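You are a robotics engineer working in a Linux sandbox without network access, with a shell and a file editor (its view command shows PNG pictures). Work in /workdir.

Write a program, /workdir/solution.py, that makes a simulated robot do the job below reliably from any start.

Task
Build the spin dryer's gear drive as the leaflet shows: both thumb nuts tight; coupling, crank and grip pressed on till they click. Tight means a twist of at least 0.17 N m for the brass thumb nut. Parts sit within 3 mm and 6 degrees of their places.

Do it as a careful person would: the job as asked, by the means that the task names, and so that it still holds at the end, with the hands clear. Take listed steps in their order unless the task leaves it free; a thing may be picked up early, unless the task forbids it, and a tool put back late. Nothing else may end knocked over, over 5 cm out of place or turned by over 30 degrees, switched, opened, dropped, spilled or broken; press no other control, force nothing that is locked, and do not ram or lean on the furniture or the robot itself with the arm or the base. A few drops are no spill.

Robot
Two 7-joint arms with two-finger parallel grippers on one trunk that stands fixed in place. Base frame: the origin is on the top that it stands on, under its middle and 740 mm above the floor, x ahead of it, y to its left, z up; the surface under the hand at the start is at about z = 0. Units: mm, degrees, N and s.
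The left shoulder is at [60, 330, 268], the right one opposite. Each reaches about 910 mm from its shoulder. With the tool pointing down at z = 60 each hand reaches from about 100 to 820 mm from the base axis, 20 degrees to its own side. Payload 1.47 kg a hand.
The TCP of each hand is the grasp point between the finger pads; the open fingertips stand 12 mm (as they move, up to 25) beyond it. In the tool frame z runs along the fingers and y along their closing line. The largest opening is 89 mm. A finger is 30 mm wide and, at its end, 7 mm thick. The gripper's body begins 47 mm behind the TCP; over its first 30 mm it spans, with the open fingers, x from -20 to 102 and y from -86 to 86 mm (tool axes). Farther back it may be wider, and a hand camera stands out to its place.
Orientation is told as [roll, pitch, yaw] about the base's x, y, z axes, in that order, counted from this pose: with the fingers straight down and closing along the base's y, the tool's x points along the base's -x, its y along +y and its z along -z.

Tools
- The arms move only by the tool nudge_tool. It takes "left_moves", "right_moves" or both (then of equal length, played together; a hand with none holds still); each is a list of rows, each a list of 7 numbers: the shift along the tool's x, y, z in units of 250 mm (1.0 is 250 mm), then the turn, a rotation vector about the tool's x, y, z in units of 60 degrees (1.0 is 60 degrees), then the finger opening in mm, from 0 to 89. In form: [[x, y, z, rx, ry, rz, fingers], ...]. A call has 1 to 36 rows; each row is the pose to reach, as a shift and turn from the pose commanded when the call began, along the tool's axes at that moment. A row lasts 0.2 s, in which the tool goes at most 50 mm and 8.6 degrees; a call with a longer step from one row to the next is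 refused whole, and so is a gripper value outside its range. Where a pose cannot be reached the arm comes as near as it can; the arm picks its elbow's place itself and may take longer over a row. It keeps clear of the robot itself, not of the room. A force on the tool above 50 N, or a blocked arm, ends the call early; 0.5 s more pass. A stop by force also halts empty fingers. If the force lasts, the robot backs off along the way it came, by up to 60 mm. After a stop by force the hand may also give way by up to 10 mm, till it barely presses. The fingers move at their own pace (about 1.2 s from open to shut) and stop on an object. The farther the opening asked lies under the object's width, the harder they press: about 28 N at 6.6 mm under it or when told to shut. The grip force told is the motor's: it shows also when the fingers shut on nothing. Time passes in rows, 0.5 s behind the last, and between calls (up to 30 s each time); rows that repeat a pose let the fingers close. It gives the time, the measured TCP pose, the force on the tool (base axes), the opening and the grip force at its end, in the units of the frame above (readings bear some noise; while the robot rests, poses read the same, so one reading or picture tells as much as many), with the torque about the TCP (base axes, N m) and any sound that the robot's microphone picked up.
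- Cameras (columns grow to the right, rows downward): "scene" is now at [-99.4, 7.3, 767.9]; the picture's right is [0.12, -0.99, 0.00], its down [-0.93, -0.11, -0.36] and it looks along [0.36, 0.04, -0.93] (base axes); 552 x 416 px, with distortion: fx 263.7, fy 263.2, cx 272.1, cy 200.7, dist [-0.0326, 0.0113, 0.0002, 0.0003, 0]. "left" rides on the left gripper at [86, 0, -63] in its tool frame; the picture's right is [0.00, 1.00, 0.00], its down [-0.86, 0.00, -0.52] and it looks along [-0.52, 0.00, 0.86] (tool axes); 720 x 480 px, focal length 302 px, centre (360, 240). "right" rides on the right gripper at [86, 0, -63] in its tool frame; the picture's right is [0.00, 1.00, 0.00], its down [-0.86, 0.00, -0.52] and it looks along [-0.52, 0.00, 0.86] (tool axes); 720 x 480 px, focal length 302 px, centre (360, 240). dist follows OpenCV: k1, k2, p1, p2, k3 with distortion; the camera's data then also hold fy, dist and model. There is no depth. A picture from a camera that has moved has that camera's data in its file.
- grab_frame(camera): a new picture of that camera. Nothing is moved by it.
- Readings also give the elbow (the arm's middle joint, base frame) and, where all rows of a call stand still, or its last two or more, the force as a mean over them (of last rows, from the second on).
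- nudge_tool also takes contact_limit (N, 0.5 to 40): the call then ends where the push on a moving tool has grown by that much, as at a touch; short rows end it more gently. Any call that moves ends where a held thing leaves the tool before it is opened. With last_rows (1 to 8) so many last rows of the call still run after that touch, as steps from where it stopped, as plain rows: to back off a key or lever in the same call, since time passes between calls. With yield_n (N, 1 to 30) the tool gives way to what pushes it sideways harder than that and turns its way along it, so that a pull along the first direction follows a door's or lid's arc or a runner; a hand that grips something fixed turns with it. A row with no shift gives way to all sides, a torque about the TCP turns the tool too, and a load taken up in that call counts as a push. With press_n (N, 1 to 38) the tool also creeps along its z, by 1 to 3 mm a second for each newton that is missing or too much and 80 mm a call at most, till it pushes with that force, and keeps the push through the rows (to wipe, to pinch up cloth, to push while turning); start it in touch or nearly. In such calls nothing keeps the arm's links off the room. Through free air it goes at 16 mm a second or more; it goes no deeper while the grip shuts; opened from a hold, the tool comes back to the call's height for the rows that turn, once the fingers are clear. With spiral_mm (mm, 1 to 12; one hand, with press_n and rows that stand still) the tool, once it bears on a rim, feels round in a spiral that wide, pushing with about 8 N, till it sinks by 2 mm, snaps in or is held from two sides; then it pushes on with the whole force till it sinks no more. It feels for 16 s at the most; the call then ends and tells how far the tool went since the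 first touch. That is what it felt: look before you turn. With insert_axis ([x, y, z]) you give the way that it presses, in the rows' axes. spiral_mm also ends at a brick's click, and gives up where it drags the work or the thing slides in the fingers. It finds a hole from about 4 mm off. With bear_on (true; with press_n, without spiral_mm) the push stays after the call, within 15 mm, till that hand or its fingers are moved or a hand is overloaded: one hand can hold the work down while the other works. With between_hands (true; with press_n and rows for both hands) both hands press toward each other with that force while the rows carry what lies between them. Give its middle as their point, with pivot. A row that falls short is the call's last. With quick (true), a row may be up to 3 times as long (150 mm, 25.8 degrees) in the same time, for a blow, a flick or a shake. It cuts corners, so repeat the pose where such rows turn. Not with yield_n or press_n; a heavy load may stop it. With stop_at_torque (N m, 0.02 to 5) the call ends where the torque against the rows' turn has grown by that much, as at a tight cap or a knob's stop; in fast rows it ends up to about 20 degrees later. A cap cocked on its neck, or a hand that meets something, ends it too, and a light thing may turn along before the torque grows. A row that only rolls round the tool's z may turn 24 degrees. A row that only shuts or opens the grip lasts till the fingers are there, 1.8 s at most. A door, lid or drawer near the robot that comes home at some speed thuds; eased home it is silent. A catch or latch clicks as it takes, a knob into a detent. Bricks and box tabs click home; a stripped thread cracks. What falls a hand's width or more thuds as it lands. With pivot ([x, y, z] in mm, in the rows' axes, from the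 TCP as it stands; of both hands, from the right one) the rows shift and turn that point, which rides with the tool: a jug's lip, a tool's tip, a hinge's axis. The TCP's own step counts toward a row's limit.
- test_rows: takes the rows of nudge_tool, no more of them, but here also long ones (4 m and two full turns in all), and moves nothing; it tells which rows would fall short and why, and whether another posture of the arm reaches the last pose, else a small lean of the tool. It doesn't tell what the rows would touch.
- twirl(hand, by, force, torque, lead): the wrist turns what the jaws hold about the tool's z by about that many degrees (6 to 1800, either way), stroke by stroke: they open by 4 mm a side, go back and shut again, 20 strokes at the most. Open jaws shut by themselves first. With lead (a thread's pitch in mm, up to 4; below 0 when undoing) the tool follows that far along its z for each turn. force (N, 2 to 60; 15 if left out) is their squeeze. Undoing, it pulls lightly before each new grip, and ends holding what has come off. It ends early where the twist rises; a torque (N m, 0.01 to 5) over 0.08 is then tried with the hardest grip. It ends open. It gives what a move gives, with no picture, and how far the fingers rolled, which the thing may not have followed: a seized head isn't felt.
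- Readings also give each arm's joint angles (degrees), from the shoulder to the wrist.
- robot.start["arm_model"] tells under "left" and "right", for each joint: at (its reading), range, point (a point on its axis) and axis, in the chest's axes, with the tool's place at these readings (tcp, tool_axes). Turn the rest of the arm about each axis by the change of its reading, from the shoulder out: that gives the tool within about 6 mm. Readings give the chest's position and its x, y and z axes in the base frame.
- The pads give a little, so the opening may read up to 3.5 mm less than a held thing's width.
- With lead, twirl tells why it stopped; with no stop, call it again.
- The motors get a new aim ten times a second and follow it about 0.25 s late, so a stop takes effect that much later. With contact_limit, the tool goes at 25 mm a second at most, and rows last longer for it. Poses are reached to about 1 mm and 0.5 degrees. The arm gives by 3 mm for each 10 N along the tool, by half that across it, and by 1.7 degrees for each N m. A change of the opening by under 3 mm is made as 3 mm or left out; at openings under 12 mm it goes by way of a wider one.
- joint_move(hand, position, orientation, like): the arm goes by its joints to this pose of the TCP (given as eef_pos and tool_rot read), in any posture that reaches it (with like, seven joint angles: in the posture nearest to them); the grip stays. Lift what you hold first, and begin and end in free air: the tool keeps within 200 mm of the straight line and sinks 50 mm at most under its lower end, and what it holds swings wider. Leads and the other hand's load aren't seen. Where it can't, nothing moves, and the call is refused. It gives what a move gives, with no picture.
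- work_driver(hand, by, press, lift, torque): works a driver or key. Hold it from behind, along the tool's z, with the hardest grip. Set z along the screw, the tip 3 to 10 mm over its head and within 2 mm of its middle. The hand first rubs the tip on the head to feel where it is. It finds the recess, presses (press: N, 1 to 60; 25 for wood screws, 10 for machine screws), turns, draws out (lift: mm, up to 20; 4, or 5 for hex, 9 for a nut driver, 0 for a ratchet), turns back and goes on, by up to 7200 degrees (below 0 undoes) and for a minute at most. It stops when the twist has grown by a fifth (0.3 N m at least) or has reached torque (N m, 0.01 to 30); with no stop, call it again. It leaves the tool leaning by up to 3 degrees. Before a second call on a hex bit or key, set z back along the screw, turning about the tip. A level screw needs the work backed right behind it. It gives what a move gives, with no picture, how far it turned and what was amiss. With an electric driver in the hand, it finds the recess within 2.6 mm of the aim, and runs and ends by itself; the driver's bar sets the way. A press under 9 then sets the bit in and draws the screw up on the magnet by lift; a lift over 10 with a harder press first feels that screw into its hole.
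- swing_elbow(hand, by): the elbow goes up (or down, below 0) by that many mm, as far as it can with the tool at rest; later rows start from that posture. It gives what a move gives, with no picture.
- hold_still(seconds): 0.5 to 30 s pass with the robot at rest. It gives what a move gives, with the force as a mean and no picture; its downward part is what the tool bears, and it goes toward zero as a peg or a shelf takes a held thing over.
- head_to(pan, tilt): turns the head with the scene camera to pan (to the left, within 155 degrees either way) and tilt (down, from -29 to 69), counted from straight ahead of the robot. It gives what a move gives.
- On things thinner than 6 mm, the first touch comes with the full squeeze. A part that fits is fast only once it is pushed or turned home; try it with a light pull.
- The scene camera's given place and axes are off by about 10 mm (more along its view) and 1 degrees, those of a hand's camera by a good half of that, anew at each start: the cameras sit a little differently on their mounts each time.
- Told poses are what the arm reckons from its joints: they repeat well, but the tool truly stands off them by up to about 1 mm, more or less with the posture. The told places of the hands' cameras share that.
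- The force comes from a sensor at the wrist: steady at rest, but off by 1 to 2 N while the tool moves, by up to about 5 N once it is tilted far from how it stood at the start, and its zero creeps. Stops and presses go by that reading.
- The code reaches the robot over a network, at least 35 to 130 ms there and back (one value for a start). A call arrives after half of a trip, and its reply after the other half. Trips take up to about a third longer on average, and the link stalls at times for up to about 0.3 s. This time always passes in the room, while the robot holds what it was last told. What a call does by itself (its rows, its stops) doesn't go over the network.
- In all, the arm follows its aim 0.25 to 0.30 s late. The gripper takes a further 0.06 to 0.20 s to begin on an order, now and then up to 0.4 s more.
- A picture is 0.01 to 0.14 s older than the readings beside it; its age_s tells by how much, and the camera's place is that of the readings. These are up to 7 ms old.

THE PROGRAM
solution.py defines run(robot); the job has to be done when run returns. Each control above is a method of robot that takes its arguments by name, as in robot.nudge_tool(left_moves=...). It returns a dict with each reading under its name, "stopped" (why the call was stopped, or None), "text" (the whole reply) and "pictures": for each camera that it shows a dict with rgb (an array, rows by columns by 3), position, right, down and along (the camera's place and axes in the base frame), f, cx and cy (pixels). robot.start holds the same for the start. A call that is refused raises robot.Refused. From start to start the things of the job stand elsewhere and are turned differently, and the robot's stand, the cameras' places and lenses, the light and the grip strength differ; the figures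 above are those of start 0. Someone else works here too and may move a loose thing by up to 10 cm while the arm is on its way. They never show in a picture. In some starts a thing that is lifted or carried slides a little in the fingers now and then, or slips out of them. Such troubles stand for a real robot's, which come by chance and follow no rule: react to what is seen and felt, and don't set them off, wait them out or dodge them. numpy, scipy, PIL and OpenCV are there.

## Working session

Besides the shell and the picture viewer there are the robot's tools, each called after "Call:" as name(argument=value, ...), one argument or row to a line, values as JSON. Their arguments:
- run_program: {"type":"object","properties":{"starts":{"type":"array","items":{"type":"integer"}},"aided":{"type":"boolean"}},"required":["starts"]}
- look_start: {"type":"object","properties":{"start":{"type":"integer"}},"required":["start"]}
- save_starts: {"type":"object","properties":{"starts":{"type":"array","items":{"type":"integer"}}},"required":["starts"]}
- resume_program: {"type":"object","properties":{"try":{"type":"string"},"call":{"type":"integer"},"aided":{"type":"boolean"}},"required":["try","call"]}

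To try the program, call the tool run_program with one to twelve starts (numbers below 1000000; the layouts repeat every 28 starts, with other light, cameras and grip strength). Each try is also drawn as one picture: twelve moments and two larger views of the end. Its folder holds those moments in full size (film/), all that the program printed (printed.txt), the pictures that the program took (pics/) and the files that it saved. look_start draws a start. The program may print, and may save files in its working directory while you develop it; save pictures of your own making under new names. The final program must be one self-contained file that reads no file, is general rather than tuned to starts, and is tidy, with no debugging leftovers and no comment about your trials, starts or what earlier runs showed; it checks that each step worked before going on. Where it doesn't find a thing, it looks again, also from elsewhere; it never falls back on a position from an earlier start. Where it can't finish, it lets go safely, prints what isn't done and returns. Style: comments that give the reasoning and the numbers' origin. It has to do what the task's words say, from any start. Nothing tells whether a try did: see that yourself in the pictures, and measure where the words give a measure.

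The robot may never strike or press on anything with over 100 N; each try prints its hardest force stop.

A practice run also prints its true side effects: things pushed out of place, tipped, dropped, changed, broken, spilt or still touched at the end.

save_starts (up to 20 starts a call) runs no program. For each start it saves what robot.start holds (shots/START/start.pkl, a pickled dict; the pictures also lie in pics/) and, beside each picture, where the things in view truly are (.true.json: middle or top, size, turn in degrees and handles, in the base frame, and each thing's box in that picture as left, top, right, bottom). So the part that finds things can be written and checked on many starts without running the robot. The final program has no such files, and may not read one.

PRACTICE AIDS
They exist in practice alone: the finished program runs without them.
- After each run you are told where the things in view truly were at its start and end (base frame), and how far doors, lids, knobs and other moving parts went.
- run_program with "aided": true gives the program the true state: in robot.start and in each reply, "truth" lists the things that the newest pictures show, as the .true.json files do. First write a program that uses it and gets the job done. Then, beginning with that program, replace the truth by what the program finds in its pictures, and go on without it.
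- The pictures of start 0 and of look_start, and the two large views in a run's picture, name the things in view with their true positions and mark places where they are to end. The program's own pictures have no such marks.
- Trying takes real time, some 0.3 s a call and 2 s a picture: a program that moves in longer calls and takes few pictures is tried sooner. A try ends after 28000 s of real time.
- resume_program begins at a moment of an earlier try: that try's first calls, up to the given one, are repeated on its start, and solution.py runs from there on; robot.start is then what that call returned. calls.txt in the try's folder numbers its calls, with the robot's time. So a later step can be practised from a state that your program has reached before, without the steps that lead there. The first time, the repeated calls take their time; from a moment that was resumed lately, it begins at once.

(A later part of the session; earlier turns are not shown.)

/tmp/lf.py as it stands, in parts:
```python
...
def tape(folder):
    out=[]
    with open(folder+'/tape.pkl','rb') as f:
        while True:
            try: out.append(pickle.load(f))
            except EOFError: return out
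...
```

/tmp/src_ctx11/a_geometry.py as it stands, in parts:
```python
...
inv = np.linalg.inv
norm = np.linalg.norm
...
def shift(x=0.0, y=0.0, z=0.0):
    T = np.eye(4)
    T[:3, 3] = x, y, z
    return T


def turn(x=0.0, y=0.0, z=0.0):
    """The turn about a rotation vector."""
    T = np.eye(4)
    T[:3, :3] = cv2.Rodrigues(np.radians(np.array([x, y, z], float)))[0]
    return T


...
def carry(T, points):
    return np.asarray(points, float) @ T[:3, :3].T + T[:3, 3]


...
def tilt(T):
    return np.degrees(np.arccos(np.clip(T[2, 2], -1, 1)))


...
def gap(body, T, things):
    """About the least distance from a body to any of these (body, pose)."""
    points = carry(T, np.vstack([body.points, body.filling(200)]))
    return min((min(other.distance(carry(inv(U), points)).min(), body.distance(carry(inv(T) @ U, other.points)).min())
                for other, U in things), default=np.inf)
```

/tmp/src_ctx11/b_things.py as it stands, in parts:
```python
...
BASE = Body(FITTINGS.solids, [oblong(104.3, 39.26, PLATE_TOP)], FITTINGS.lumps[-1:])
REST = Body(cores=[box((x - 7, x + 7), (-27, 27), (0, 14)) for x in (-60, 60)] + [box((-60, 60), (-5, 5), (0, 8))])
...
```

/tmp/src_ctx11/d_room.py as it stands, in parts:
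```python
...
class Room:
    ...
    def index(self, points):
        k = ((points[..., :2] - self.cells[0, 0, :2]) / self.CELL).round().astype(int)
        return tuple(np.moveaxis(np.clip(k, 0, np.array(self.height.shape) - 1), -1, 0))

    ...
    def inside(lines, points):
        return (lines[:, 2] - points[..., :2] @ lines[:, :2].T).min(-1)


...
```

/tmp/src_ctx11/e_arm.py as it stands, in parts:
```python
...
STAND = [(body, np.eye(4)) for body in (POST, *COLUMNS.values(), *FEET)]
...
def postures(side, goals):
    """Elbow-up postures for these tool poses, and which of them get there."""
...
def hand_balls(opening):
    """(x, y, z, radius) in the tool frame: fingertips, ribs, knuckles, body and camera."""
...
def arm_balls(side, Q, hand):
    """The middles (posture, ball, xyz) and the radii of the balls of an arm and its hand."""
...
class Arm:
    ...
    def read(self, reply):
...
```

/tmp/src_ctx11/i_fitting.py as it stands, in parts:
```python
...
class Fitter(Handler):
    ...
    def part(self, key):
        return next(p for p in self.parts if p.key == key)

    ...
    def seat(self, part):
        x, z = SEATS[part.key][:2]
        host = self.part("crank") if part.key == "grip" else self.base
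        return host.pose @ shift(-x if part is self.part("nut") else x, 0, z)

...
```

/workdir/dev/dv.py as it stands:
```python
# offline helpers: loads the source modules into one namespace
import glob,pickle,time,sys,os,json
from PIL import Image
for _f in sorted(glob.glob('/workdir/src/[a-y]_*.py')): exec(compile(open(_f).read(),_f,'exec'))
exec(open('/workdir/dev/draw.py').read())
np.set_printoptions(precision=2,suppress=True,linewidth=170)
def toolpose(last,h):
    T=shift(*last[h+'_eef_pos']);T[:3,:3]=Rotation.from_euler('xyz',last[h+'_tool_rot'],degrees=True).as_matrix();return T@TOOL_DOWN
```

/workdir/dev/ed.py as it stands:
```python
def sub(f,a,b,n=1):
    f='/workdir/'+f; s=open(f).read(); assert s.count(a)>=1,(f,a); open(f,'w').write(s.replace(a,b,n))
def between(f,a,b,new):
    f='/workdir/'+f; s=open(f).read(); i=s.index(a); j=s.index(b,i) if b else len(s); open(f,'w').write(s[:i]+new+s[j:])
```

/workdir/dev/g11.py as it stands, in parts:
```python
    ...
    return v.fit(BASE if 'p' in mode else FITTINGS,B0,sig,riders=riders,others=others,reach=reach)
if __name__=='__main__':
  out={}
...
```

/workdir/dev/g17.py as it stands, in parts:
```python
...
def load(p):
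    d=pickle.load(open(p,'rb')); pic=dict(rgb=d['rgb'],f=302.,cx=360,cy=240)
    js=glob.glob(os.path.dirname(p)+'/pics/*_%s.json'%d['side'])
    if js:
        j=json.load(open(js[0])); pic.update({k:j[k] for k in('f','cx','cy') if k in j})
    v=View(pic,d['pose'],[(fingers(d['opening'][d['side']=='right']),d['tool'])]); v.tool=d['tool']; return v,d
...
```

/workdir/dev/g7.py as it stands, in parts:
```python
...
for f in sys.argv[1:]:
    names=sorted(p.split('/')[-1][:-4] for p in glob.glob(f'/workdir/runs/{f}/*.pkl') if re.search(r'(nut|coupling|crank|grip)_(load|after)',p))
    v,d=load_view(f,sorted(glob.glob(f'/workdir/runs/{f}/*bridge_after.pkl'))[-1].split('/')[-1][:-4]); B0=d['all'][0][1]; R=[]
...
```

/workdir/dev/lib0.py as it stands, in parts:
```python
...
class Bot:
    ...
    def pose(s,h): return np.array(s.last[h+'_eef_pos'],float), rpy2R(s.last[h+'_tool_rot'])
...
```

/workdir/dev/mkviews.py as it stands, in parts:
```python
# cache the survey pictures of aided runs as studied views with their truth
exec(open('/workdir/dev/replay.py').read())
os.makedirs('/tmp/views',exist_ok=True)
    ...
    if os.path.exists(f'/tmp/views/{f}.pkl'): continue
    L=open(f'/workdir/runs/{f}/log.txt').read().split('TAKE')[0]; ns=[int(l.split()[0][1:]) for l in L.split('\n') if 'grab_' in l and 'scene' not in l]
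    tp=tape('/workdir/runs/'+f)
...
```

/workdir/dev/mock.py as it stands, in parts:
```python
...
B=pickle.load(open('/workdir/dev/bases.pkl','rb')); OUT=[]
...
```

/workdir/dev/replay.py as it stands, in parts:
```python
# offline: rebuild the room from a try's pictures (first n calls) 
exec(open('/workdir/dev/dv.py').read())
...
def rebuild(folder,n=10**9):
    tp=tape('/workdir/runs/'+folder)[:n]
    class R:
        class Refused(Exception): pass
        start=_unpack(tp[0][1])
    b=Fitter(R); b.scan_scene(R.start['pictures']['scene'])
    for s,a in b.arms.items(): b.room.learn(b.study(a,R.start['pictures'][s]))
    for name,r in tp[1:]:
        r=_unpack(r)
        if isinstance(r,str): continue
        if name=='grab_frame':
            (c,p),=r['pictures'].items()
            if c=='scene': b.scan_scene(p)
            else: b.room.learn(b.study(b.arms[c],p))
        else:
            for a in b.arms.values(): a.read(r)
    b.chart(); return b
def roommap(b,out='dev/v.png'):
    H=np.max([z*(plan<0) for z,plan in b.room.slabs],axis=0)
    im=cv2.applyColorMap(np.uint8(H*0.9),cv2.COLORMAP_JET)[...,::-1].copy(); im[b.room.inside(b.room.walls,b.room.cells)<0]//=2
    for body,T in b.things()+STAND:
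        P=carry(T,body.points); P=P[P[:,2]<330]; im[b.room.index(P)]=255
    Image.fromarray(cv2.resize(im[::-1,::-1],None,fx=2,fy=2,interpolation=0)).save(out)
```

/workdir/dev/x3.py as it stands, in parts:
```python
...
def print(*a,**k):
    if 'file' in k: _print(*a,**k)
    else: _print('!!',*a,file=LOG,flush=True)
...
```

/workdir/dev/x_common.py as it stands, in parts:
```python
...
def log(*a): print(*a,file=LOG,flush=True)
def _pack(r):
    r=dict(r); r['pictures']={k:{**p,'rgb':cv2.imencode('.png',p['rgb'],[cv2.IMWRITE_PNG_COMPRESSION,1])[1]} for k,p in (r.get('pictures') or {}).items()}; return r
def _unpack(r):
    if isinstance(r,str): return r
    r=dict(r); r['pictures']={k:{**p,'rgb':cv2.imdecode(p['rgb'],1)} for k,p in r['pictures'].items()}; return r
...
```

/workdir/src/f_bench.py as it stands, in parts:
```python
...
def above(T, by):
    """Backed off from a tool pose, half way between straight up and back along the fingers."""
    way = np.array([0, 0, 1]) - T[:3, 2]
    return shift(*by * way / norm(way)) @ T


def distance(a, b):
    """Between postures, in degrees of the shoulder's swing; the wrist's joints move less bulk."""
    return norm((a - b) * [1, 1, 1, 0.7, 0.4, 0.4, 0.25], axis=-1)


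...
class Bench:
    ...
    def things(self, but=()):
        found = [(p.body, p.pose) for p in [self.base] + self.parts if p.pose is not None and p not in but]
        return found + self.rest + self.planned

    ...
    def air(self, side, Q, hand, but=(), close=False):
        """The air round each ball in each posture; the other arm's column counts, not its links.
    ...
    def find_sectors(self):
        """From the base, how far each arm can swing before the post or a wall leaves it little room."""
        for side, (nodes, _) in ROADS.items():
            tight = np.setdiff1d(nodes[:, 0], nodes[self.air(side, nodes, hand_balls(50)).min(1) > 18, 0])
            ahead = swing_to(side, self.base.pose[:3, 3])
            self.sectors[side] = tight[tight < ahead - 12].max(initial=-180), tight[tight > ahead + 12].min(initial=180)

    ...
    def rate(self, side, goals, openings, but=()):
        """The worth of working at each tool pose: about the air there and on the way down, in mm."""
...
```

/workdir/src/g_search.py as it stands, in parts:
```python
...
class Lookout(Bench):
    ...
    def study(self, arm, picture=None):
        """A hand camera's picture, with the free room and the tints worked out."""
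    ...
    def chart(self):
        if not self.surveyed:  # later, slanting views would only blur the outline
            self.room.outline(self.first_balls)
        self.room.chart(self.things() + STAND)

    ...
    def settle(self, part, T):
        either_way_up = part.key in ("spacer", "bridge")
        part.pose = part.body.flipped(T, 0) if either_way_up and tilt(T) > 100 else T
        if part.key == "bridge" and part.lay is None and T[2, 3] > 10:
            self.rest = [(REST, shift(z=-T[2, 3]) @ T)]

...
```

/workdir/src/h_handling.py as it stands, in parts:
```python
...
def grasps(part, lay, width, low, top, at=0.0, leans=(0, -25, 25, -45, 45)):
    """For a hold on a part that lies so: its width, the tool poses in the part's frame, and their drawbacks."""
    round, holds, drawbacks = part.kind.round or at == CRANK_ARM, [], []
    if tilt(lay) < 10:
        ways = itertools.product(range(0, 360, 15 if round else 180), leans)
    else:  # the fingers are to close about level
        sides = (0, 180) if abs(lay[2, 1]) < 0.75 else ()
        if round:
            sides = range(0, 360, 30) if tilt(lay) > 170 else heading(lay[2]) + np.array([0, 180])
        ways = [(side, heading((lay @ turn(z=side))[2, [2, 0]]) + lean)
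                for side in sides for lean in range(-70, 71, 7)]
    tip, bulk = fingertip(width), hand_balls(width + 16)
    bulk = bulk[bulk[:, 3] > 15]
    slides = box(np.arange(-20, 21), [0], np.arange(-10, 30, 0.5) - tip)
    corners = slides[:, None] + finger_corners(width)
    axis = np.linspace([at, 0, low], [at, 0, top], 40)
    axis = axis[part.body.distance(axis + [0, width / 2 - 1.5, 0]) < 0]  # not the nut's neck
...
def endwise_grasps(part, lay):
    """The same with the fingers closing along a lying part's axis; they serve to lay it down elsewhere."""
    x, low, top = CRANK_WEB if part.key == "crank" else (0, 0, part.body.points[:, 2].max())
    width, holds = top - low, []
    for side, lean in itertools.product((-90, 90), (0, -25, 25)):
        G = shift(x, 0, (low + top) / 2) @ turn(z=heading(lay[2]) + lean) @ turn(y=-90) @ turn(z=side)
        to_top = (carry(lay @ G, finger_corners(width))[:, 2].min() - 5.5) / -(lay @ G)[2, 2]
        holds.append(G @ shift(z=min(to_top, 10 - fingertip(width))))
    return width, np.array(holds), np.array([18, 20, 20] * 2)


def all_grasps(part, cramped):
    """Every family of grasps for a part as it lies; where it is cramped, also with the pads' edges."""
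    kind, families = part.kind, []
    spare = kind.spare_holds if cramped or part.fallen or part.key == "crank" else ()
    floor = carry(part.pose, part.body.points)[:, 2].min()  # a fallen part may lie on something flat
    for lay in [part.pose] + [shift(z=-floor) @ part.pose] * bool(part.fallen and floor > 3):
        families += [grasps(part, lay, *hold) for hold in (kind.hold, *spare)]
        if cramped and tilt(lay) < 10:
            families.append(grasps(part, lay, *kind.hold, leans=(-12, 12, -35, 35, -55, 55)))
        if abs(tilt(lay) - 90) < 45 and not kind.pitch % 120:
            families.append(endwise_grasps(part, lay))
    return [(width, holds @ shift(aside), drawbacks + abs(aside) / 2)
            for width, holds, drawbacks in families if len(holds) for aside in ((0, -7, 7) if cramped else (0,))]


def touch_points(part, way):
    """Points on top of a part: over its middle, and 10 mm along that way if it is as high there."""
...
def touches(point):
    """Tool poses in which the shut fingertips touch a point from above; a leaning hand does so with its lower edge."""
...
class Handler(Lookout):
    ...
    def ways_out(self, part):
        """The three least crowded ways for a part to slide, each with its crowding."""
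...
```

```bash
cd /workdir && sed -n '56,200p' runs/041_start167/log.txt | cut -c1-175 | sed -E 's/ F [^T]*Tz [^ ]*//' | awk '!/joint hand/ || /STOP|REFUSED/ || NR%3==0'
```

```text
  load [18.7 -0.  38.5] [ 0. -0.  0.] m0.44 TRUTH d[-0.4 -0.2  0. ] y163.0 t0 z[20.0, 76.0]
#49 nudge r6[6.4 -0.3 12.7 -0.3 0.1 0.1 0] contact_limit=6 | t86 419.3 -29.6 48.1 / 0.2 -25.2 169.8 w 12.7 27.8   
#50 nudge r11[5.7 0.2 12 0.1 0.3 -0.1 0] contact_limit=3 | t88 419.5 -29.7 43.3 / 0.2 -25.2 169.8 w 12.7 28.1  STOP row 6 (right hand): touch 
#51 nudge r1[0 0 0 0 0 0 28.7] | t89 419.5 -29.7 43.2 / 0.2 -25.2 169.8 w 28.8 0.1   
#52 nudge r8[-17 0.1 -76 0 0 0 28.7] | t91 435.7 -32.9 119.7 / 0.2 -25.2 169.8 w 28.8 0.0   
TAKE pinion right [ 0.   0.  39.5] lean 0 rate 20.3 cpu 23
#53 nudge r1[0 0 0 0 0 0 28.6] | t94 435.6 -32.8 119.5 / 0.2 -25.2 169.8 w 28.8 0.0   
#55 joint hand=left | t102 14.3 -97.6 150 / 0.1 0.1 -126 w 49.9 0.1 q 75 -2 21 132 1 49 150  
#58 grab_ camera=right 
  seen pinion [420.6 -29.5   0. ] y42.3 t0.0 d [0.6 0.5] m0.73 TRUTH d[0.6 0.5 0. ] y163.0 t0 z[0.0, 56.0]
#59 nudge r18[-0.5 -0.6 79.7 -0.1 -0.2 0.1 28.6] contact_limit=8 | t111 420.1 -29.7 39.5 / 0.2 -0.3 81.1 w 28.8 0.0   
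#60 grab_ camera=right 
  seen pinion [420.7 -29.3   0. ] y42.8 t0.0 d [0.1 0.1] m0.55 TRUTH d[0.7 0.7 0. ] y163.0 t0 z[0.0, 56.0]
#61 nudge r3[-0.4 -0.5 0 0.2 0.3 0.1 28.6] contact_limit=8 | t113 421.6 -29 39.4 / -0.2 -0.1 80.6 w 28.8 0.1   
#62 nudge r1[0 0 0 0 0 0 0] | t114 421.7 -28.8 39.6 / 0 0.3 80.6 w 12.7 27.6   
#63 grab_ camera=right 
#64 nudge r6[0 0 -12 0 0 0 0] contact_limit=15 | t116 421.6 -29.4 51.7 / 0 0.3 80.6 w 12.7 28.4   
#65 nudge r7[0.2 0 -67.5 0 0 0 0] | t118 421.6 -29.2 119.1 / 0 0.3 80.6 w 12.7 28.4   
  held [ 0.6  0.1 39.7] m0.53 TRUTH d[  0.9   0.1 -80. ] y162.0 t0 z[80.0, 136.0]
MOUNT pinion spin 0 rate 12.8
#66 joint hand=right | t121 424.3 -59 129.7 / -0.1 0.2 95.3 w 0.0 23.2 q 36 5 1 129 0 47 122 STOP stopped (right hand): the held thing left the tool hear
!! the right arm did not get there: stopped (right hand): the held thing left the tool; the commanded pose is now the measured one
!! the red pinion slipped out of the fingers
CIRCLE [424. -59. 130.]
#68 nudge r1[0 0 0 0 0 0 50] | t124 424.8 -109 169.7 / 0 -0.2 90.2 w 49.3 0.0   
#69 grab_ camera=right 
#71 grab_ camera=right 
#72 joint hand=right | t129 424.2 -8.9 170 / 0.1 -0.3 -90 w 49.3 0.0 q 37 7 5 119 -1 55 -48  
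#73 grab_ camera=right 
#75 grab_ camera=right 
  FREE pinion 0.66 [460.  -71.7  11.6] y79.8 t98.5 on base [-297.1  125.7   11.6] y176.7 t98.5 TRUTH d[ 0.3  0.4 -0.5] y-85.0 t98 z[-10.0, 25.0] 5s
TAKE pinion right [ 0.  22.1 14.3] lean 84 rate 19.3 cpu 34
#76 nudge r1[0 0 0 0 0 0 36.7] | t142 374.3 -58.9 170.1 / -0.1 0.2 0 w 36.3 0.1   
#78 grab_ camera=right 
  seen pinion [459.7 -71.6  11.6] y76.4 t98.5 d [-0.3  0.1] m0.65 TRUTH d[-0.   0.3 -0.5] y-85.0 t98 z[-10.0, 25.0]
#79 nudge r18[9.7 0 79.3 -0.2 0.1 0.3 36.7] contact_limit=8 | t150 477.3 -75 31.2 / 0.5 -13.9 169.7 w 36.3 0.0   
#80 grab_ camera=right 
  seen pinion [459.  -71.7  11.6] y76.9 t98.5 d [-0.7 -0.1] m0.57 TRUTH d[-0.7  0.5 -0.5] y-85.0 t98 z[-10.0, 25.0]
#81 nudge r3[-1.2 -0.1 0.1 0.5 -0.1 -0.2 36.7] contact_limit=8 | t152 476.6 -74.3 31.3 / -0.2 -14.1 169.9 w 36.3 0.2   
#82 nudge r1[0 0 0 0 0 0 0] | t154 476.7 -74.3 31.4 / -0.2 -14.1 169.9 w 20.5 28.1   
#83 grab_ camera=right 
#84 nudge r7[-1.5 0 -11.9 0 0 0 0] contact_limit=15 | t156 477.5 -74.7 43.2 / -0.2 -14.1 169.9 w 20.5 27.9   
#85 nudge r7[-8.3 -0.1 -67 0 0 0 0] | t158 485.7 -76.5 110.6 / -0.2 -14.1 169.9 w 20.5 28.1   
  held [-12.1  -0.2  23.3] m0.49 TRUTH d[ -9.3   2.9 -79.5] y-82.0 t98 z[69.0, 104.0]
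SETDOWN pinion right
!! the left arm finds no free way
SETDOWN pinion right
#88 joint hand=right | t171 471.7 -34.2 137.5 / 3.4 -11.2 156.6 w 20.5 28.2 q 33 19 -1 106 8 64 51  
#91 joint hand=right | t175 399.5 79.5 221.6 / 4.8 -1.5 117.4 w 20.5 28.0 q 49 15 0 98 3 71 110  
#94 joint hand=right | t178 345.3 95.8 215.8 / -5.2 14.5 95.8 w 20.5 27.4 q 61 16 1 98 -13 76 150  
#97 joint_move hand=right [389.99966227462744, -7.722813384211918, 110.25914591160212] [-8.819935944725687, 56.183073975985856, 122.79477748692285] REFUSED it found no way the
#98 nudge r9[5.3 2.7 38.2 7.3 11.8 -10.2 0] | t183 388.5 -4.4 113.1 / -9.5 54.3 120.5 w 20.5 27.5  STOP row 9 (left hand): the arm was blocked (arm near 
!! the right arm did not get there: stopped in row 9 (left hand): the arm was blocked (arm near the other arm); the commanded pose is now the measured one
SETDOWN pinion right
#101 joint hand=right | t189 359.1 57.5 171.8 / -8.8 28.1 101.4 w 20.5 27.9 q 60 19 4 103 -26 77 150  stops so far: 1
#104 joint hand=right | t193 349.8 126.3 286.8 / 0 0 117.4 w 20.5 27.7 q 55 12 3 92 -1 76 121  stops so far: 1
#107 joint hand=right | t197 406.1 87.4 307.9 / -0.1 0.1 -159.9 w 20.5 27.8 q 48 12 3 88 -1 79 31  stops so far: 1
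#110 joint hand=right | t202 455.3 40.4 328.7 / 0 0.1 -76.7 w 20.5 27.5 q 40 13 3 85 -1 83 -60  stops so far: 1
#113 joint hand=right | t206 496.3 -12 349.6 / 0.3 0 4.9 w 0.0 20.7 q 33 13 3 81 0 86 -148 STOP stopped (right hand): the held thing left the tool heard: t
!! the right arm did not get there: stopped (right hand): the held thing left the tool; the commanded pose is now the measured one
!! the red pinion slipped out of the fingers
CIRCLE [496. -12. 350.]
#115 nudge r1[0 0 0 0 0 0 50] | t209 453.3 12.6 169.7 / 0.1 0.2 -30.1 w 49.9 0.1   stops so far: 1
#116 grab_ camera=right 
#119 grab_ camera=right 
#121 grab_ camera=right 
  FREE pinion 0.32 [ 731.4 -145.4   11.6] y178.5 t98.5 on base [-256.5  403.9   11.6] y-84.7 t98.5 TRUTH d[ 1.1 -0.7 -0.5] y179.0 t98 z[-7.0, 23.0] 1s
#124 joint hand=right | t227 320.1 120.3 240 / 0.1 0 -179.9 w 49.9 0.0 q 60 9 0 104 0 67 60  stops so far: 1
#125 grab_ camera=right 
#127 joint hand=right | t233 579.6 -330 330.6 / -0.1 -0.1 -60.1 w 49.9 0.0 q 0 8 0 90 0 82 -120  stops so far: 1
#128 grab_ camera=right 
DRAG pinion
#129 nudge r1[0 0 0 0 0 0 0] | t239 579.7 -329.8 330.4 / 0 0 -60 w 0.0 21.8   stops so far: 1
#132 grab_ camera=right 
  seen pinion [ 730.2 -144.6   11.6] y178.6 t98.5 d [-1.2  0.7] m0.62 TRUTH d[-0.1  0.  -0.5] y179.0 t98 z[-7.0, 23.0]
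#133 nudge r18[24.9 -0.7 75.5 0 0 -0.1 0] contact_limit=8 | t247 727.4 -119.4 56.6 / 0.1 -35.1 -59.9 w 0.0 22.2   stops so far: 1
#134 nudge r16[6 0 19.1 0 0 0 0] contact_limit=2 | t250 729.7 -122.8 43.2 / 0.1 -35 -59.9 w 0.0 22.3  STOP row 12 (right hand): touch stops so far: 1
#135 nudge r12[27.7 -9 -19.4 0 0 0 0] press_n=3 | t253 707.6 -103 34.7 / 0.1 -35.1 -59.9 w 0.0 22.2   stops so far: 1
#136 nudge r1[0 0 0 0 0 0 8] | t255 707.5 -102.7 34.9 / 0.2 -35.1 -59.9 w 8.1 0.0   stops so far: 1
#137 nudge r9[-29.3 0.1 -92.6 0 0 0 8] | t257 693.3 -77.4 127.5 / 0.1 -35 -59.9 w 8.1 0.0   stops so far: 1
CIRCLE [ 707. -101.   15.]
#139 nudge r1[0 0 0 0 0 0 50] | t261 663.6 -75.8 170.1 / 0.2 0.1 -29.9 w 50.5 0.0   stops so far: 1
#140 grab_ camera=right 
!! there is no room to look from several sides
CIRCLE [496. -12. 350.]
#142 grab_ camera=right 
#143 joint hand=right | t265 496.6 -13.1 150.4 / 0 0 -114 w 50.5 0.0 q 37 18 -1 108 0 55 -30  stops so far: 1
#145 grab_ camera=right 
#146 joint hand=right | t270 496.3 -61.9 169.9 / -0.4 -0.1 89.9 w 50.5 0.1 q 32 11 0 113 0 55 122  stops so far: 1
#147 grab_ camera=right 
#149 grab_ camera=right 
  FREE pinion 0.25 [ 720.7 -135.7   11.2] y162.1 t96.9 on base [-264.8  392.1   11.2] y-101.0 t96.9 TRUTH d[2.4 0.1 0.8] y171.0 t98 z[-11.0, 26.0] 1s
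DRAG pinion
#150 nudge r1[0 0 0 0 0 0 0] | t286 446.5 -11.7 169.9 / 0.2 0 -0.1 w 0.0 22.7   stops so far: 1
#152 grab_ camera=right 
  seen pinion [ 718.6 -134.9   11.6] y163.5 t98.5 d [-0.4  0.2] m0.69 TRUTH d[0.4 0.7 0.5] y171.0 t98 z[-11.0, 26.0]
#153 nudge r18[-24.7 0.5 75.6 0.5 -0.3 -1 0] contact_limit=8 | t296 719.4 -111.2 55.9 / 0.1 34.6 141 w 0.0 22.4   stops so far: 1
#154 nudge r16[-5.9 0 19.1 0 0 0 0] contact_limit=2 | t300 723.2 -113.9 43.6 / 0.1 34.6 141 w 0.0 22.5  STOP row 13 (right hand): touch stops so far: 1
#155 nudge r12[-26.9 -12.5 -18.6 0 0 0 0] press_n=3 | t303 710.3 -88 33.5 / 0.1 34.6 141 w 0.0 22.5   stops so far: 1
#156 nudge r1[0 0 0 0 0 0 8] | t304 710.4 -88.2 33.4 / 0 34.6 141 w 8.1 0.0   stops so far: 1
#157 nudge r9[29.3 0 -94.1 0 0 0 8] | t306 687.2 -69.3 126.9 / 0.1 34.6 141 w 8.1 0.0   stops so far: 1
CIRCLE [707. -86.  15.]
#159 nudge r1[0 0 0 0 0 0 50] | t314 657.1 -85.5 170 / -0.1 0 0 w 49.6 0.0   stops so far: 1
#160 grab_ camera=right 
!! there is no room to look from several sides
```

```bash
cd /workdir && grep "seen pinion" runs/041_start167/log.txt | tail -10 | cut -c1-70; cat > dev/state.py <<'EOF'
# the bench as it was at a saved look
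exec(open('/workdir/dev/replay.py').read())
def state(f,n=None):
    ps=sorted(p for p in glob.glob(f'/workdir/runs/{f}/*.pkl') if p.split('/')[-1][0].isdigit() and 'free' not in p)
    num=lambda p:int(p.split('/')[-1].split('_')[0]); p=max((p for p in ps if n is None or num(p)<=n),key=num); d=pickle.load(open(p,'rb')); n=n or num(p)
    L=open(f'/workdir/runs/{f}/log.txt').read().split('\n'); tp=tape('/workdir/runs/'+f)
    first=int([l for l in L[:[l[:4] for l in L].index('TAKE')] if l[0]=='#'][-1].split()[0][1:])
    b=rebuild(f,first); b.surveyed=True; mode=False
    for q,(k,T,pl) in zip([b.base]+b.parts,d['all']): q.pose=T; q.placed=q.done=pl
    for l in L:
        if l[:1].isupper(): mode=l.startswith(('CIRCLE','SEARCH'))
        if l[:1]=='#' and first<(k:=int(l.split()[0][1:]))<=n and not isinstance(tp[k][1],str):
            r=_unpack(tp[k][1])
            if tp[k][0]!='grab_frame': [a.read(r) for a in b.arms.values()]
            elif mode: (c,pic),=r['pictures'].items(); b.study(b.arms[c],pic)
    b.chart(); b.find_sectors(); return b
EOF
cat > /tmp/d.py <<'EOF'
exec(open('/workdir/dev/state.py').read())
b=state('041_start167'); p=b.part('pinion'); p.fallen=True; print(p.pose[:3,3],b.sectors); roommap(b)
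pickle.dump((b.room,[q.pose for q in [b.base]+b.parts]),open('/tmp/st167.pkl','wb'))
for cr in (False,True):
    for w,h,d in all_grasps(p,cr):
        print(cr,w,len(h),[b.rate(s,p.pose@h,w+7,[p]).max().round(1) for s in b.arms])
w,h,d=endwise_grasps(p,p.pose); print([b.rate(s,p.pose@h,w+7,[p]).round(1) for s in b.arms])
EOF
python3 /tmp/d.py
```

```text
  seen pinion [ 718.6 -134.9   11.6] y163.5 t98.5 d [-0.4  0.2] m0.69 
  seen pinion [ 718.9 -135.5   11.6] y161.8 t98.5 d [-1.4  0.2] m0.68 
  seen pinion [ 713.5 -132.9   11.6] y158.5 t98.5 d [-1.3  0.4] m0.68 
  seen pinion [ 713.8 -132.8   11.9] y148.4 t98.9 d [-2.3  1. ] m0.68 
  seen pinion [ 709.5 -129.8   11.6] y155.5 t98.5 d [-1.9  0.7] m0.65 
  seen pinion [ 700.4 -124.6   11.6] y142.3 t98.5 d [-3.   0.9] m0.51 
  seen pinion [ 700.7 -122.1   11.6] y145.0 t98.5 d [ 0.5 -0.2] m0.69 
  seen pinion [ 683.1 -108.8   12.4] y127.8 t99.4 d [-0.5 -0.1] m0.67 
  seen pinion [ 678.3 -105.1   11.6] y125.0 t98.5 d [ 0.9 -0. ] m0.67 
  seen pinion [ 677.2 -105.9   11.5] y121.1 t98.0 d [0.1 0.6] m0.68 TR
[ 677.15 -105.9    11.48] {'left': (np.float64(48.0), np.float64(84.0)), 'right': (np.float64(-180.0), np.float64(180.0))}
False 12.6 6 [np.float64(-999.0), np.float64(-18.5)]
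False 12.6 13 [np.float64(-999.0), np.float64(-11.6)]
False 20.7 23 [np.float64(-43.0), np.float64(-6.8)]
True 12.6 6 [np.float64(-999.0), np.float64(-18.5)]
True 12.6 6 [np.float64(-999.0), np.float64(-12.4)]
True 12.6 6 [np.float64(-999.0), np.float64(-12.4)]
True 12.6 13 [np.float64(-999.0), np.float64(-11.6)]
True 12.6 13 [np.float64(-999.0), np.float64(-11.2)]
True 12.6 13 [np.float64(-999.0), np.float64(-11.2)]
True 20.7 23 [np.float64(-43.0), np.float64(-6.8)]
True 20.7 23 [np.float64(-50.0), np.float64(-8.8)]
True 20.7 23 [np.float64(-40.0), np.float64(-8.8)]
[array([-999.,  -37., -999., -999.,  -37., -999.]), array([-999. ,    8.1, -999. , -999. ,    8.1, -999. ])]
```

View /workdir/dev/v.png

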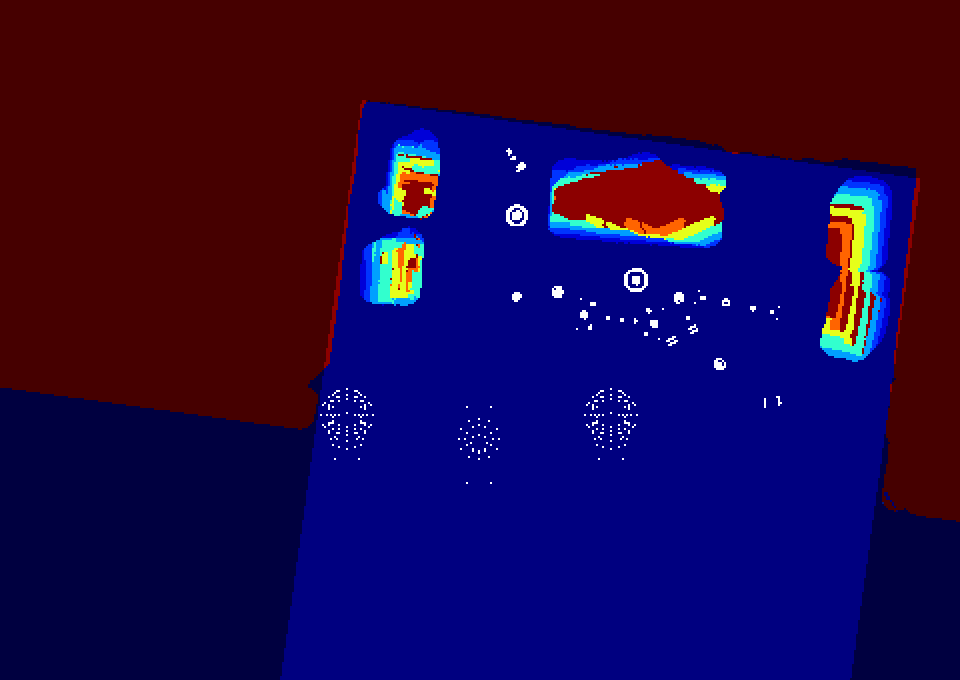

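```bash
cd /workdir && cat > dev/cov0.py <<'EOF'
# make samples of dropped parts' resting places
exec(open('/workdir/dev/state.py').read())
os.makedirs('/tmp/cov',exist_ok=True)
for f in sorted(glob.glob('/workdir/runs/04[01]*'))[int(sys.argv[1])::2]:
    f=f.split('/')[-1]; n=min(int(p.split('/')[-1].split('_')[0]) for p in glob.glob(f'/workdir/runs/{f}/*seen.pkl'))
    b=state(f,n); rng=np.random.default_rng(int(f[-3:])); home=[p.pose for p in b.parts]; S=[]
    b.settle(b.part('bridge'),b.part('bridge').pose)
    for k in list(range(10))*3:
        for i,p in enumerate(b.parts): p.pose=b.seat(p)@turn(z=180*(p.key=='crank')) if i<k else home[i]
        p=b.parts[k]; things=b.things([p])+STAND
        while True:
            u=rng.random(); at=u*home[k][:3,3]+(1-u)*b.base.pose[:3,3]+rng.normal(0,40,3); at[2]=0
            rests=[T for T in p.kind.rests if p.key!='bridge' or T[2,3]<1]; R=turn(z=rng.uniform(0,360))@rests[rng.integers(len(rests))]; R=shift(*-carry(R,p.body.middle)[:2])@R
            def free(at):
                T=shift(*at)@R; P=carry(T,p.body.points)
                return min(gap(p.body,T,[t for t in things if norm((t[1][:3,3]+t[0].middle-at)[:2])<t[0].radius+130]),b.room.distance(P).min()+3,b.room.inside(b.room.edges,P).min())
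            if free(at)>0: break
        a=rng.uniform(0,7); way=np.array([np.cos(a),np.sin(a),0]); d=rng.exponential(40 if p.key in('bridge','crank') else 130); s=0
        while s<d:
            g=free(at+way*s)
            if g<0.7: s=max(0,s-rng.exponential(15)); break
            s+=min(g,d-s+1e-6,30)
        S.append((k,shift(*at+way*s)@R,s))
    pickle.dump((b.room.__dict__,b.base.pose,home,[U for _,U in b.rest],b.sectors,S,_pack(b.robot.start)),open(f'/tmp/cov/{f}.pkl','wb'))
EOF
cat > dev/cov1.py <<'EOF'
# which of these samples have no grasp; "all" or only those that had none before
exec(open('/workdir/dev/replay.py').read())
def bench(f):
    room,base,home,rest,sectors,S,start=pickle.load(open(f'/tmp/cov/{f}.pkl','rb'))
    class R:
        class Refused(Exception): pass
    R.start=_unpack(start); b=Fitter(R); b.room.__dict__.update(room); b.base.pose=base; b.rest=[(REST,U) for U in rest]; b.sectors=sectors; b.surveyed=True
    def put(j):
        k,T,s=S[j]
        for i,p in enumerate(b.parts): p.pose=b.seat(p)@turn(z=180*(p.key=='crank')) if i<k else home[i]; p.fallen=i==k
        b.parts[k].pose=T; return b.parts[k]
    return b,put,S
def takeable(b,p):
    return any((b.rate(s,p.pose@h,(w+(7 if cr else 16),w+2),[p])>0).any() for cr in (False,True) for w,h,d in all_grasps(p,cr) for s in b.arms)
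def where(b,p):
    P=carry(p.pose,p.body.points); g=lambda t:min(gap(p.body,p.pose,t),99)
    return f"{p.key} t{tilt(p.pose):.0f} {P.mean(0)[:2].round()} base{g([(BASE,b.base.pose)]):.0f} parts{g(b.things([p,b.base])):.0f} stand{g(STAND):.0f} room{b.room.distance(P).min():.0f} wall{b.room.inside(b.room.walls,P).min():.0f}"
if __name__=='__main__' and len(sys.argv)>1:
    n=0; old=None if len(sys.argv)<3 else [tuple(l.split()[:2]) for l in open(sys.argv[2])]
    for f in sorted(os.listdir('/tmp/cov'))[int(sys.argv[1])::2]:
        f=f[:-4]; b,put,S=bench(f)
        for j in range(len(S)):
            if old and (f,str(j)) not in old: continue
            p=put(j); n+=1
            if not takeable(b,p): print(f,j,'d%.0f'%S[j][2],where(b,p),flush=True)
    print('of',n)
EOF
export OMP_NUM_THREADS=1 OPENBLAS_NUM_THREADS=1; time (python3 dev/cov0.py 0 & python3 dev/cov0.py 1; wait) 2>&1 | tail; time (python3 dev/cov1.py 0 > /tmp/c0 & python3 dev/cov1.py 1 > /tmp/c1; wait); cat /tmp/c0 /tmp/c1 > /tmp/cov_a; sort -k4,5 /tmp/cov_a | sed 's/_start/./'
```

```text
of 300
of 300
040.137 4 d52 bridge t0 [166.  33.] base3 parts17 stand83 room221 wall491
040.157 24 d0 bridge t0 [ 356. -282.] base0 parts11 stand99 room72 wall369
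040.157 4 d0 bridge t0 [ 353. -325.] base2 parts8 stand99 room75 wall371
041.164 27 d146 coupling t0 [ 385. -241.] base99 parts70 stand99 room-7 wall251
040.133 27 d129 coupling t180 [ 275. -387.] base1 parts29 stand99 room245 wall492
041.170 7 d20 coupling t90 [ 129. -271.] base50 parts66 stand13 room315 wall549
041.160 19 d0 grip t0 [67. -5.] base99 parts99 stand6 room340 wall597
041.160 29 d17 grip t90 [62. -9.] base99 parts99 stand3 room342 wall599
041.165 6 d94 nut t0 [109. 260.] base80 parts99 stand9 room265 wall499
040.131 16 d7 nut t180 [128.  56.] base3 parts27 stand77 room183 wall501
040.132 6 d291 nut t180 [144. 317.] base99 parts99 stand9 room184 wall350
040.136 26 d0 nut t180 [273. -74.] base2 parts16 stand99 room141 wall391
041.160 16 d0 nut t180 [155. -33.] base10 parts24 stand77 room245 wall504
041.161 6 d0 nut t180 [ 370. -264.] base0 parts15 stand99 room141 wall377
041.163 5 d71 nut t180 [332. 123.] base1 parts16 stand99 room115 wall386
041.170 5 d0 nut t180 [ 300. -236.] base2 parts32 stand99 room150 wall385
040.157 26 d1 nut t90 [ 231. -417.] base7 parts33 stand99 room199 wall493
041.160 6 d196 nut t90 [-33. 262.] base99 parts99 stand27 room363 wall415
041.162 25 d96 nut t90 [320. 119.] base95 parts71 stand99 room7 wall294
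041.163 25 d42 nut t90 [320.  86.] base1 parts12 stand99 room120 wall387
041.164 5 d64 nut t90 [95. -6.] base81 parts93 stand32 room145 wall578
041.160 10 d91 pinion t98 [415.  75.] base99 parts45 stand99 room-5 wall262
041.168 12 d28 spacer t0 [123. 290.] base39 parts99 stand2 room255 wall529
041.170 22 d314 spacer t0 [ 449. -277.] base99 parts69 stand99 room-5 wall235
040.131 2 d47 spacer t90 [162.  13.] base1 parts23 stand76 room220 wall498
041.165 12 d0 spacer t90 [174.  -8.] base0 parts43 stand85 room221 wall492
041.168 22 d12 spacer t90 [160. 187.] base0 parts12 stand88 room225 wall489
040.134 1 d13 white t129 [86. -9.] base40 parts69 stand11 room125 wall549
041.169 23 d66 yellow t0 [ 145. -288.] base99 parts54 stand2 room365 wall629
real	1m10.958s
user	2m11.055s
sys	0m1.816s

real	3m18.476s
user	6m27.387s
sys	0m0.696s
```

```bash
cd /workdir && cat > dev/dr.py <<'EOF'
# how far did drags move the part?
import re,glob,pickle,sys,numpy as np
NAMES={'red pinion':'pinion','white double gear':'white','black spacer':'spacer','yellow crank gear':'yellow','silver bridge plate':'bridge','brass thumb nut':'nut','green coupling':'coupling','grey crank':'crank','black crank grip':'grip'}
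def tape(folder):
    out=[]
    with open(folder+'/tape.pkl','rb') as f:
        while True:
            try: n,r=pickle.load(f); isinstance(r,str) or r.pop('pictures'); out.append((n,r))
            except EOFError: return out
for f in sorted(glob.glob('runs/'+sys.argv[1]+'*/log.txt')):
    L=open(f).read().split('\n')
    if not any(l.startswith('DRAG') for l in L): continue
    tp=tape(f[:-8]); key=None
    for l in L:
        if l[:1].isupper(): key=l.split()[1] if l.startswith('DRAG') else None
        if key and 'press_n' in l:
            n=int(l.split()[0][1:]); h='left' if l.split()[2][0]=='l' else 'right'; p0,p1=(np.array(tp[k][1][h+'_eef_pos']) for k in(n-1,n))
            def tr(ks):
                for k in ks:
                    if tp[k][0]=='grab_frame':
                        ts=[t for t in tp[k][1].get('truth',[]) if NAMES.get(t['name'])==key]
                        if ts: return min(ts,key=lambda t:np.linalg.norm(np.array(t['centre'])-p0))
            a,b=tr(range(n,n-6,-1)),tr(range(n,min(n+14,len(tp))))
            if a and b: print(f[5:-8],n,key,'t',a['tilt'],b['tilt'],'z',a['centre'][2],b['centre'][2],'hand',(p1-p0).round(),'part',(np.array(b['centre'])-a['centre'])[:2],'rot',np.round(tp[n][1][h+'_tool_rot']))
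EOF
python3 dev/dr.py 0
```

```text
031_start13 398 grip t 90 90 z 11.0 11.0 hand [31. -7. -4.] part [10.  0.] rot [35.  0. 50.]
031_start13 427 grip t 90 89 z 11.0 11.0 hand [35. -2.  0.] part [9. 9.] rot [ 35.   0. 130.]
031_start13 466 grip t 89 90 z 11.0 11.0 hand [ 30. -13.   2.] part [12. -4.] rot [ 36.   0. 150.]
031_start17 277 coupling t 0 0 z 8.0 8.0 hand [ 10. -24.  -5.] part [47. 81.] rot [ -36.    0. -130.]
031_start18 553 grip t 90 90 z 11.0 11.0 hand [16. -6. -0.] part [ 2. -2.] rot [ 0. 20. 38.]
031_start19 348 nut t 0 0 z 64.0 64.0 hand [-24.  25.  -5.] part [0. 0.] rot [ -0.   0. 108.]
034_start20 123 pinion t 98 98 z 8.0 7.0 hand [-19.  28.  -8.] part [-4.  5.] rot [-35.   0. 109.]
034_start20 428 nut t 0 0 z 7.0 7.0 hand [-17.  29.   0.] part [-17.  30.] rot [ 36.   0. 170.]
034_start23 473 crank t 90 90 z 11.0 11.0 hand [ 8. 33. -5.] part [-5. 17.] rot [  -0.  -20. -160.]
036_start1 81 pinion t 98 98 z 8.0 7.0 hand [ 20.  23. -15.] part [-2. -1.] rot [ 20.   0. 110.]
036_start1 120 pinion t 98 98 z 7.0 8.0 hand [-10.  29.  -5.] part [-4.  3.] rot [ 20.   0. 130.]
036_start1 158 pinion t 98 98 z 8.0 8.0 hand [-4. 35. -8.] part [0. 0.] rot [ 20.   0. 110.]
036_start1 181 pinion t 98 98 z 8.0 8.0 hand [ 20.  24. -15.] part [-2.  2.] rot [ 20.   0. 110.]
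036_start1 200 pinion t 98 98 z 8.0 7.0 hand [ 20.  24. -14.] part [3. 0.] rot [ 20.   0. 110.]
036_start11 167 spacer t 135 0 z 31.0 17.0 hand [-25.  25. -11.] part [-30.  25.] rot [-0.  0.  0.]
036_start19 301 bridge t 162 180 z 8.0 4.0 hand [25. 25.  0.] part [24. 18.] rot [0. 0. 0.]
039_start125 433 grip t 90 90 z 11.0 11.0 hand [32. -6. -5.] part [ 4. -1.] rot [35.  0. 31.]
039_start125 480 grip t 90 90 z 11.0 11.0 hand [32. -4.  1.] part [7. 1.] rot [ 35.   0. 131.]
039_start125 523 grip t 90 90 z 11.0 11.0 hand [33. -4.  1.] part [3. 2.] rot [ 35.   0. 130.]
039_start125 570 grip t 90 90 z 11.0 11.0 hand [32. -9. -2.] part [6. 2.] rot [35.  0. 90.]
040_start132 281 nut t 0 0 z 7.0 7.0 hand [-17.  29.  -0.] part [-17.  30.] rot [ 35.   0. 170.]
040_start135 668 bridge t 90 90 z 16.0 16.0 hand [-23.  18. -10.] part [0. 0.] rot [-35.   0.  90.]
040_start135 690 bridge t 90 90 z 16.0 16.0 hand [-23.  18. -10.] part [0. 0.] rot [-35.  -0.  90.]
040_start135 717 bridge t 90 90 z 16.0 16.0 hand [-27.  -6. -11.] part [0. 0.] rot [-35.   0. 110.]
040_start135 734 bridge t 90 90 z 16.0 16.0 hand [-29.  -2. -10.] part [0. 0.] rot [  35.    0. -110.]
040_start135 795 bridge t 90 90 z 16.0 16.0 hand [-27. -11.  -9.] part [0. 0.] rot [  35.    0. -110.]
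040_start136 225 white t 0 0 z 16.0 16.0 hand [ 16. -23.  -1.] part [ 15. -24.] rot [51. -0. 10.]
040_start137 381 nut t 0 0 z 59.0 58.0 hand [-34.   9.  -3.] part [ 5. 39.] rot [-0. -0. 18.]
040_start137 439 nut t 50 52 z 21.0 21.0 hand [-33.  -0.  -9.] part [-3. -3.] rot [ 20.   0. -93.]
040_start137 488 nut t 52 51 z 21.0 21.0 hand [-35.   0.  -1.] part [0. 0.] rot [  0.  20. -20.]
040_start157 190 spacer t 45 92 z 21.0 19.0 hand [-32. -17.  -7.] part [-14.  -4.] rot [20. -0. 88.]
041_start167 135 pinion t 98 98 z 8.0 7.0 hand [-22.  20.  -8.] part [-5.  8.] rot [  0. -35. -60.]
041_start167 155 pinion t 98 98 z 7.0 7.0 hand [-13.  26. -10.] part [0. 0.] rot [  0.  35. 141.]
041_start167 175 pinion t 98 98 z 7.0 7.0 hand [-13.  27.  -9.] part [-4.  2.] rot [  0.  35. 141.]
041_start167 195 pinion t 98 98 z 7.0 7.0 hand [-13.  26. -10.] part [0. 0.] rot [  0.  35. 140.]
041_start167 215 pinion t 98 98 z 7.0 7.0 hand [-13.  25. -10.] part [-2.  2.] rot [  0.  35. 137.]
041_start167 235 pinion t 98 98 z 7.0 8.0 hand [-13.  27. -10.] part [-4.  4.] rot [  0.  35. 137.]
041_start167 255 pinion t 98 98 z 8.0 7.0 hand [-16.  27. -11.] part [0. 2.] rot [  0. -21. -65.]
041_start167 275 pinion t 98 98 z 7.0 7.0 hand [-17.  29.  -6.] part [-13.   8.] rot [ -0. -20. -57.]
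041_start167 295 pinion t 98 98 z 7.0 7.0 hand [-16.  27. -10.] part [-4.  2.] rot [ -0.  20. 120.]
041_start167 310 pinion t 98 98 z 7.0 7.0 hand [ -7.  30. -12.] part [-1. -1.] rot [  0.  20. 120.]
041_start167 330 pinion t 98 98 z 7.0 7.0 hand [ -7.  31. -12.] part [-1.  0.] rot [  0.  20. 119.]
```

```bash
cd /workdir && python3 - <<'EOF'
exec(open('dev/ed.py').read())
f='src/h_handling.py'
sub(f,'sides = range(0, 360, 30) if tilt(lay) > 170','sides = range(0, 360, 15) if tilt(lay) > 170')
sub(f,'itertools.product((-90, 90), (0, -25, 25)):','itertools.product((-90, 90), (0, -20, 20, -40, 40)):')
sub(f,'np.array([18, 20, 20] * 2)','np.array([18, 20, 20, 22, 22] * 2)')
sub(f,'if abs(tilt(lay) - 90) < 45 and not kind.pitch % 120:','if abs(tilt(lay) - 90) < (15 if kind.mark else 45):')
sub(f,'((0, -7, 7) if cramped else (0,))]','((0, -6, 6, -11, 11) if cramped else (0,))]')
EOF
export OMP_NUM_THREADS=1 OPENBLAS_NUM_THREADS=1; time (python3 dev/cov1.py 0 /tmp/cov_a > /tmp/c0 & python3 dev/cov1.py 1 /tmp/cov_a > /tmp/c1; wait); cat /tmp/c0 /tmp/c1 > /tmp/cov_b; sort -k4,5 /tmp/cov_b | sed 's/_start/./'
```

```text
of 10
of 19
040.137 4 d52 bridge t0 [166.  33.] base3 parts17 stand83 room221 wall491
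040.157 24 d0 bridge t0 [ 356. -282.] base0 parts11 stand99 room72 wall369
040.157 4 d0 bridge t0 [ 353. -325.] base2 parts8 stand99 room75 wall371
041.164 27 d146 coupling t0 [ 385. -241.] base99 parts70 stand99 room-7 wall251
041.170 7 d20 coupling t90 [ 129. -271.] base50 parts66 stand13 room315 wall549
041.160 29 d17 grip t90 [62. -9.] base99 parts99 stand3 room342 wall599
041.165 6 d94 nut t0 [109. 260.] base80 parts99 stand9 room265 wall499
040.131 16 d7 nut t180 [128.  56.] base3 parts27 stand77 room183 wall501
040.132 6 d291 nut t180 [144. 317.] base99 parts99 stand9 room184 wall350
041.160 16 d0 nut t180 [155. -33.] base10 parts24 stand77 room245 wall504
041.163 25 d42 nut t90 [320.  86.] base1 parts12 stand99 room120 wall387
041.160 10 d91 pinion t98 [415.  75.] base99 parts45 stand99 room-5 wall262
041.168 12 d28 spacer t0 [123. 290.] base39 parts99 stand2 room255 wall529
041.170 22 d314 spacer t0 [ 449. -277.] base99 parts69 stand99 room-5 wall235
040.131 2 d47 spacer t90 [162.  13.] base1 parts23 stand76 room220 wall498
041.168 22 d12 spacer t90 [160. 187.] base0 parts12 stand88 room225 wall489
040.134 1 d13 white t129 [86. -9.] base40 parts69 stand11 room125 wall549
real	0m36.010s
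user	1m1.413s
sys	0m0.404s
```

```bash
cd /workdir && cat > dev/cov2.py <<'EOF'
import sys; a=sys.argv[1:]; sys.argv=sys.argv[:1]
exec(open('/workdir/dev/cov1.py').read())
def why(b,s,T,w,p):
    hand=np.vstack([hand_balls(w+7),hand_balls(w+2)]) if w else hand_balls(0); Q,_=postures(s,[above(T,u*80) for u in(0,.25,1)]); air=b.air(s,Q,hand,[p],True); i,j=np.unravel_index(air.argmin(),air.shape)
    m,r=arm_balls(s,Q,hand); c=m[i,j][None]
    ds={'top':c[0,2],'room':b.room.distance(c)[0],'wall':b.room.inside(b.room.walls,c)[0],'stand':min(B.distance(c)[0] for B,_ in STAND),**{q.key:q.body.distance(carry(inv(q.pose),c))[0] for q in [b.base]+b.parts if q is not p}}
    return f'air{air.min():.0f} up{i} r{r[j]:.0f} z{c[0,2]:.0f} '+min(ds,key=ds.get)
for l in [l for l in open(a[1]) if l[0]=='0'][int(a[0])::2]:
    f,j=l.split()[:2]; b,put,S=bench(f); p=put(int(j))
    best=max(((r,s,p.pose@G,w) for w,h,d in all_grasps(p,True) for s in b.arms for r,G in zip(b.rate(s,p.pose@h,(w+7,w+2),[p]),h)),key=lambda o:o[0])
    ways=b.ways_out(p); dm=max((r,s,T) for top in touch_points(p,ways[0][0]) for g in [touches(top)] for way,_ in ways for s in b.arms for r,T in zip(np.minimum(b.rate(s,g,0,[p]),b.rate(s,shift(*way)@g,0,[p])),range(len(g))))
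    print(f[4:].replace('start',''),j,' '.join(l.split()[3:5]),f'{best[0]:.1f} w{best[3]:.0f} lean{180-tilt(best[2]):.0f}',why(b,*best[1:],p),'| drag %.1f'%dm[0],flush=True)
EOF
export OMP_NUM_THREADS=1 OPENBLAS_NUM_THREADS=1; time (python3 dev/cov2.py 0 /tmp/cov_b > /tmp/c0 & python3 dev/cov2.py 1 /tmp/cov_b > /tmp/c1; wait); cat /tmp/c0 /tmp/c1 | sort -k3,4
```

```text
137 4 bridge t0 -2.4 w32 lean45 air-2 up0 r4 z13 base | drag 16.7
157 24 bridge t0 -2.4 w32 lean45 air-2 up0 r4 z13 base | drag 24.9
157 4 bridge t0 -2.4 w32 lean45 air-2 up0 r4 z13 base | drag 20.5
164 27 coupling t0 -9.9 w22 lean12 air-10 up0 r48 z136 room | drag 6.5
170 7 coupling t90 -4.8 w16 lean40 air-5 up0 r23 z31 base | drag -0.3
160 29 grip t90 -5.5 w38 lean40 air-5 up0 r23 z37 white | drag 1.1
165 6 nut t0 -18.2 w25 lean55 air9 up0 r4 z21 stand | drag 11.7
131 16 nut t180 -2.3 w25 lean56 air-2 up0 r25 z77 stand | drag 4.6
132 6 nut t180 -20.6 w25 lean70 air13 up0 r4 z21 stand | drag -22.1
160 16 nut t180 -7.6 w25 lean49 air-4 up0 r25 z84 stand | drag 17.0
163 25 nut t90 -0.1 w25 lean7 air-0 up0 r4 z13 base | drag 25.7
160 10 pinion t98 -0.1 w56 lean41 air-0 up0 r23 z33 base | drag 6.7
168 12 spacer t0 -48.9 w18 lean55 air-14 up0 r25 z71 base | drag -34.7
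170 22 spacer t0 -9.0 w18 lean12 air-9 up0 r4 z10 room | drag 1.5
131 2 spacer t90 -4.2 w18 lean42 air-4 up0 r4 z13 base | drag 25.6
168 22 spacer t90 -5.9 w13 lean40 air-6 up0 r4 z13 base | drag 25.6
134 1 white t129 -12.9 w51 lean14 air-13 up0 r25 z108 stand | drag 18.7
real	0m38.261s
user	1m6.151s
sys	0m0.835s
```

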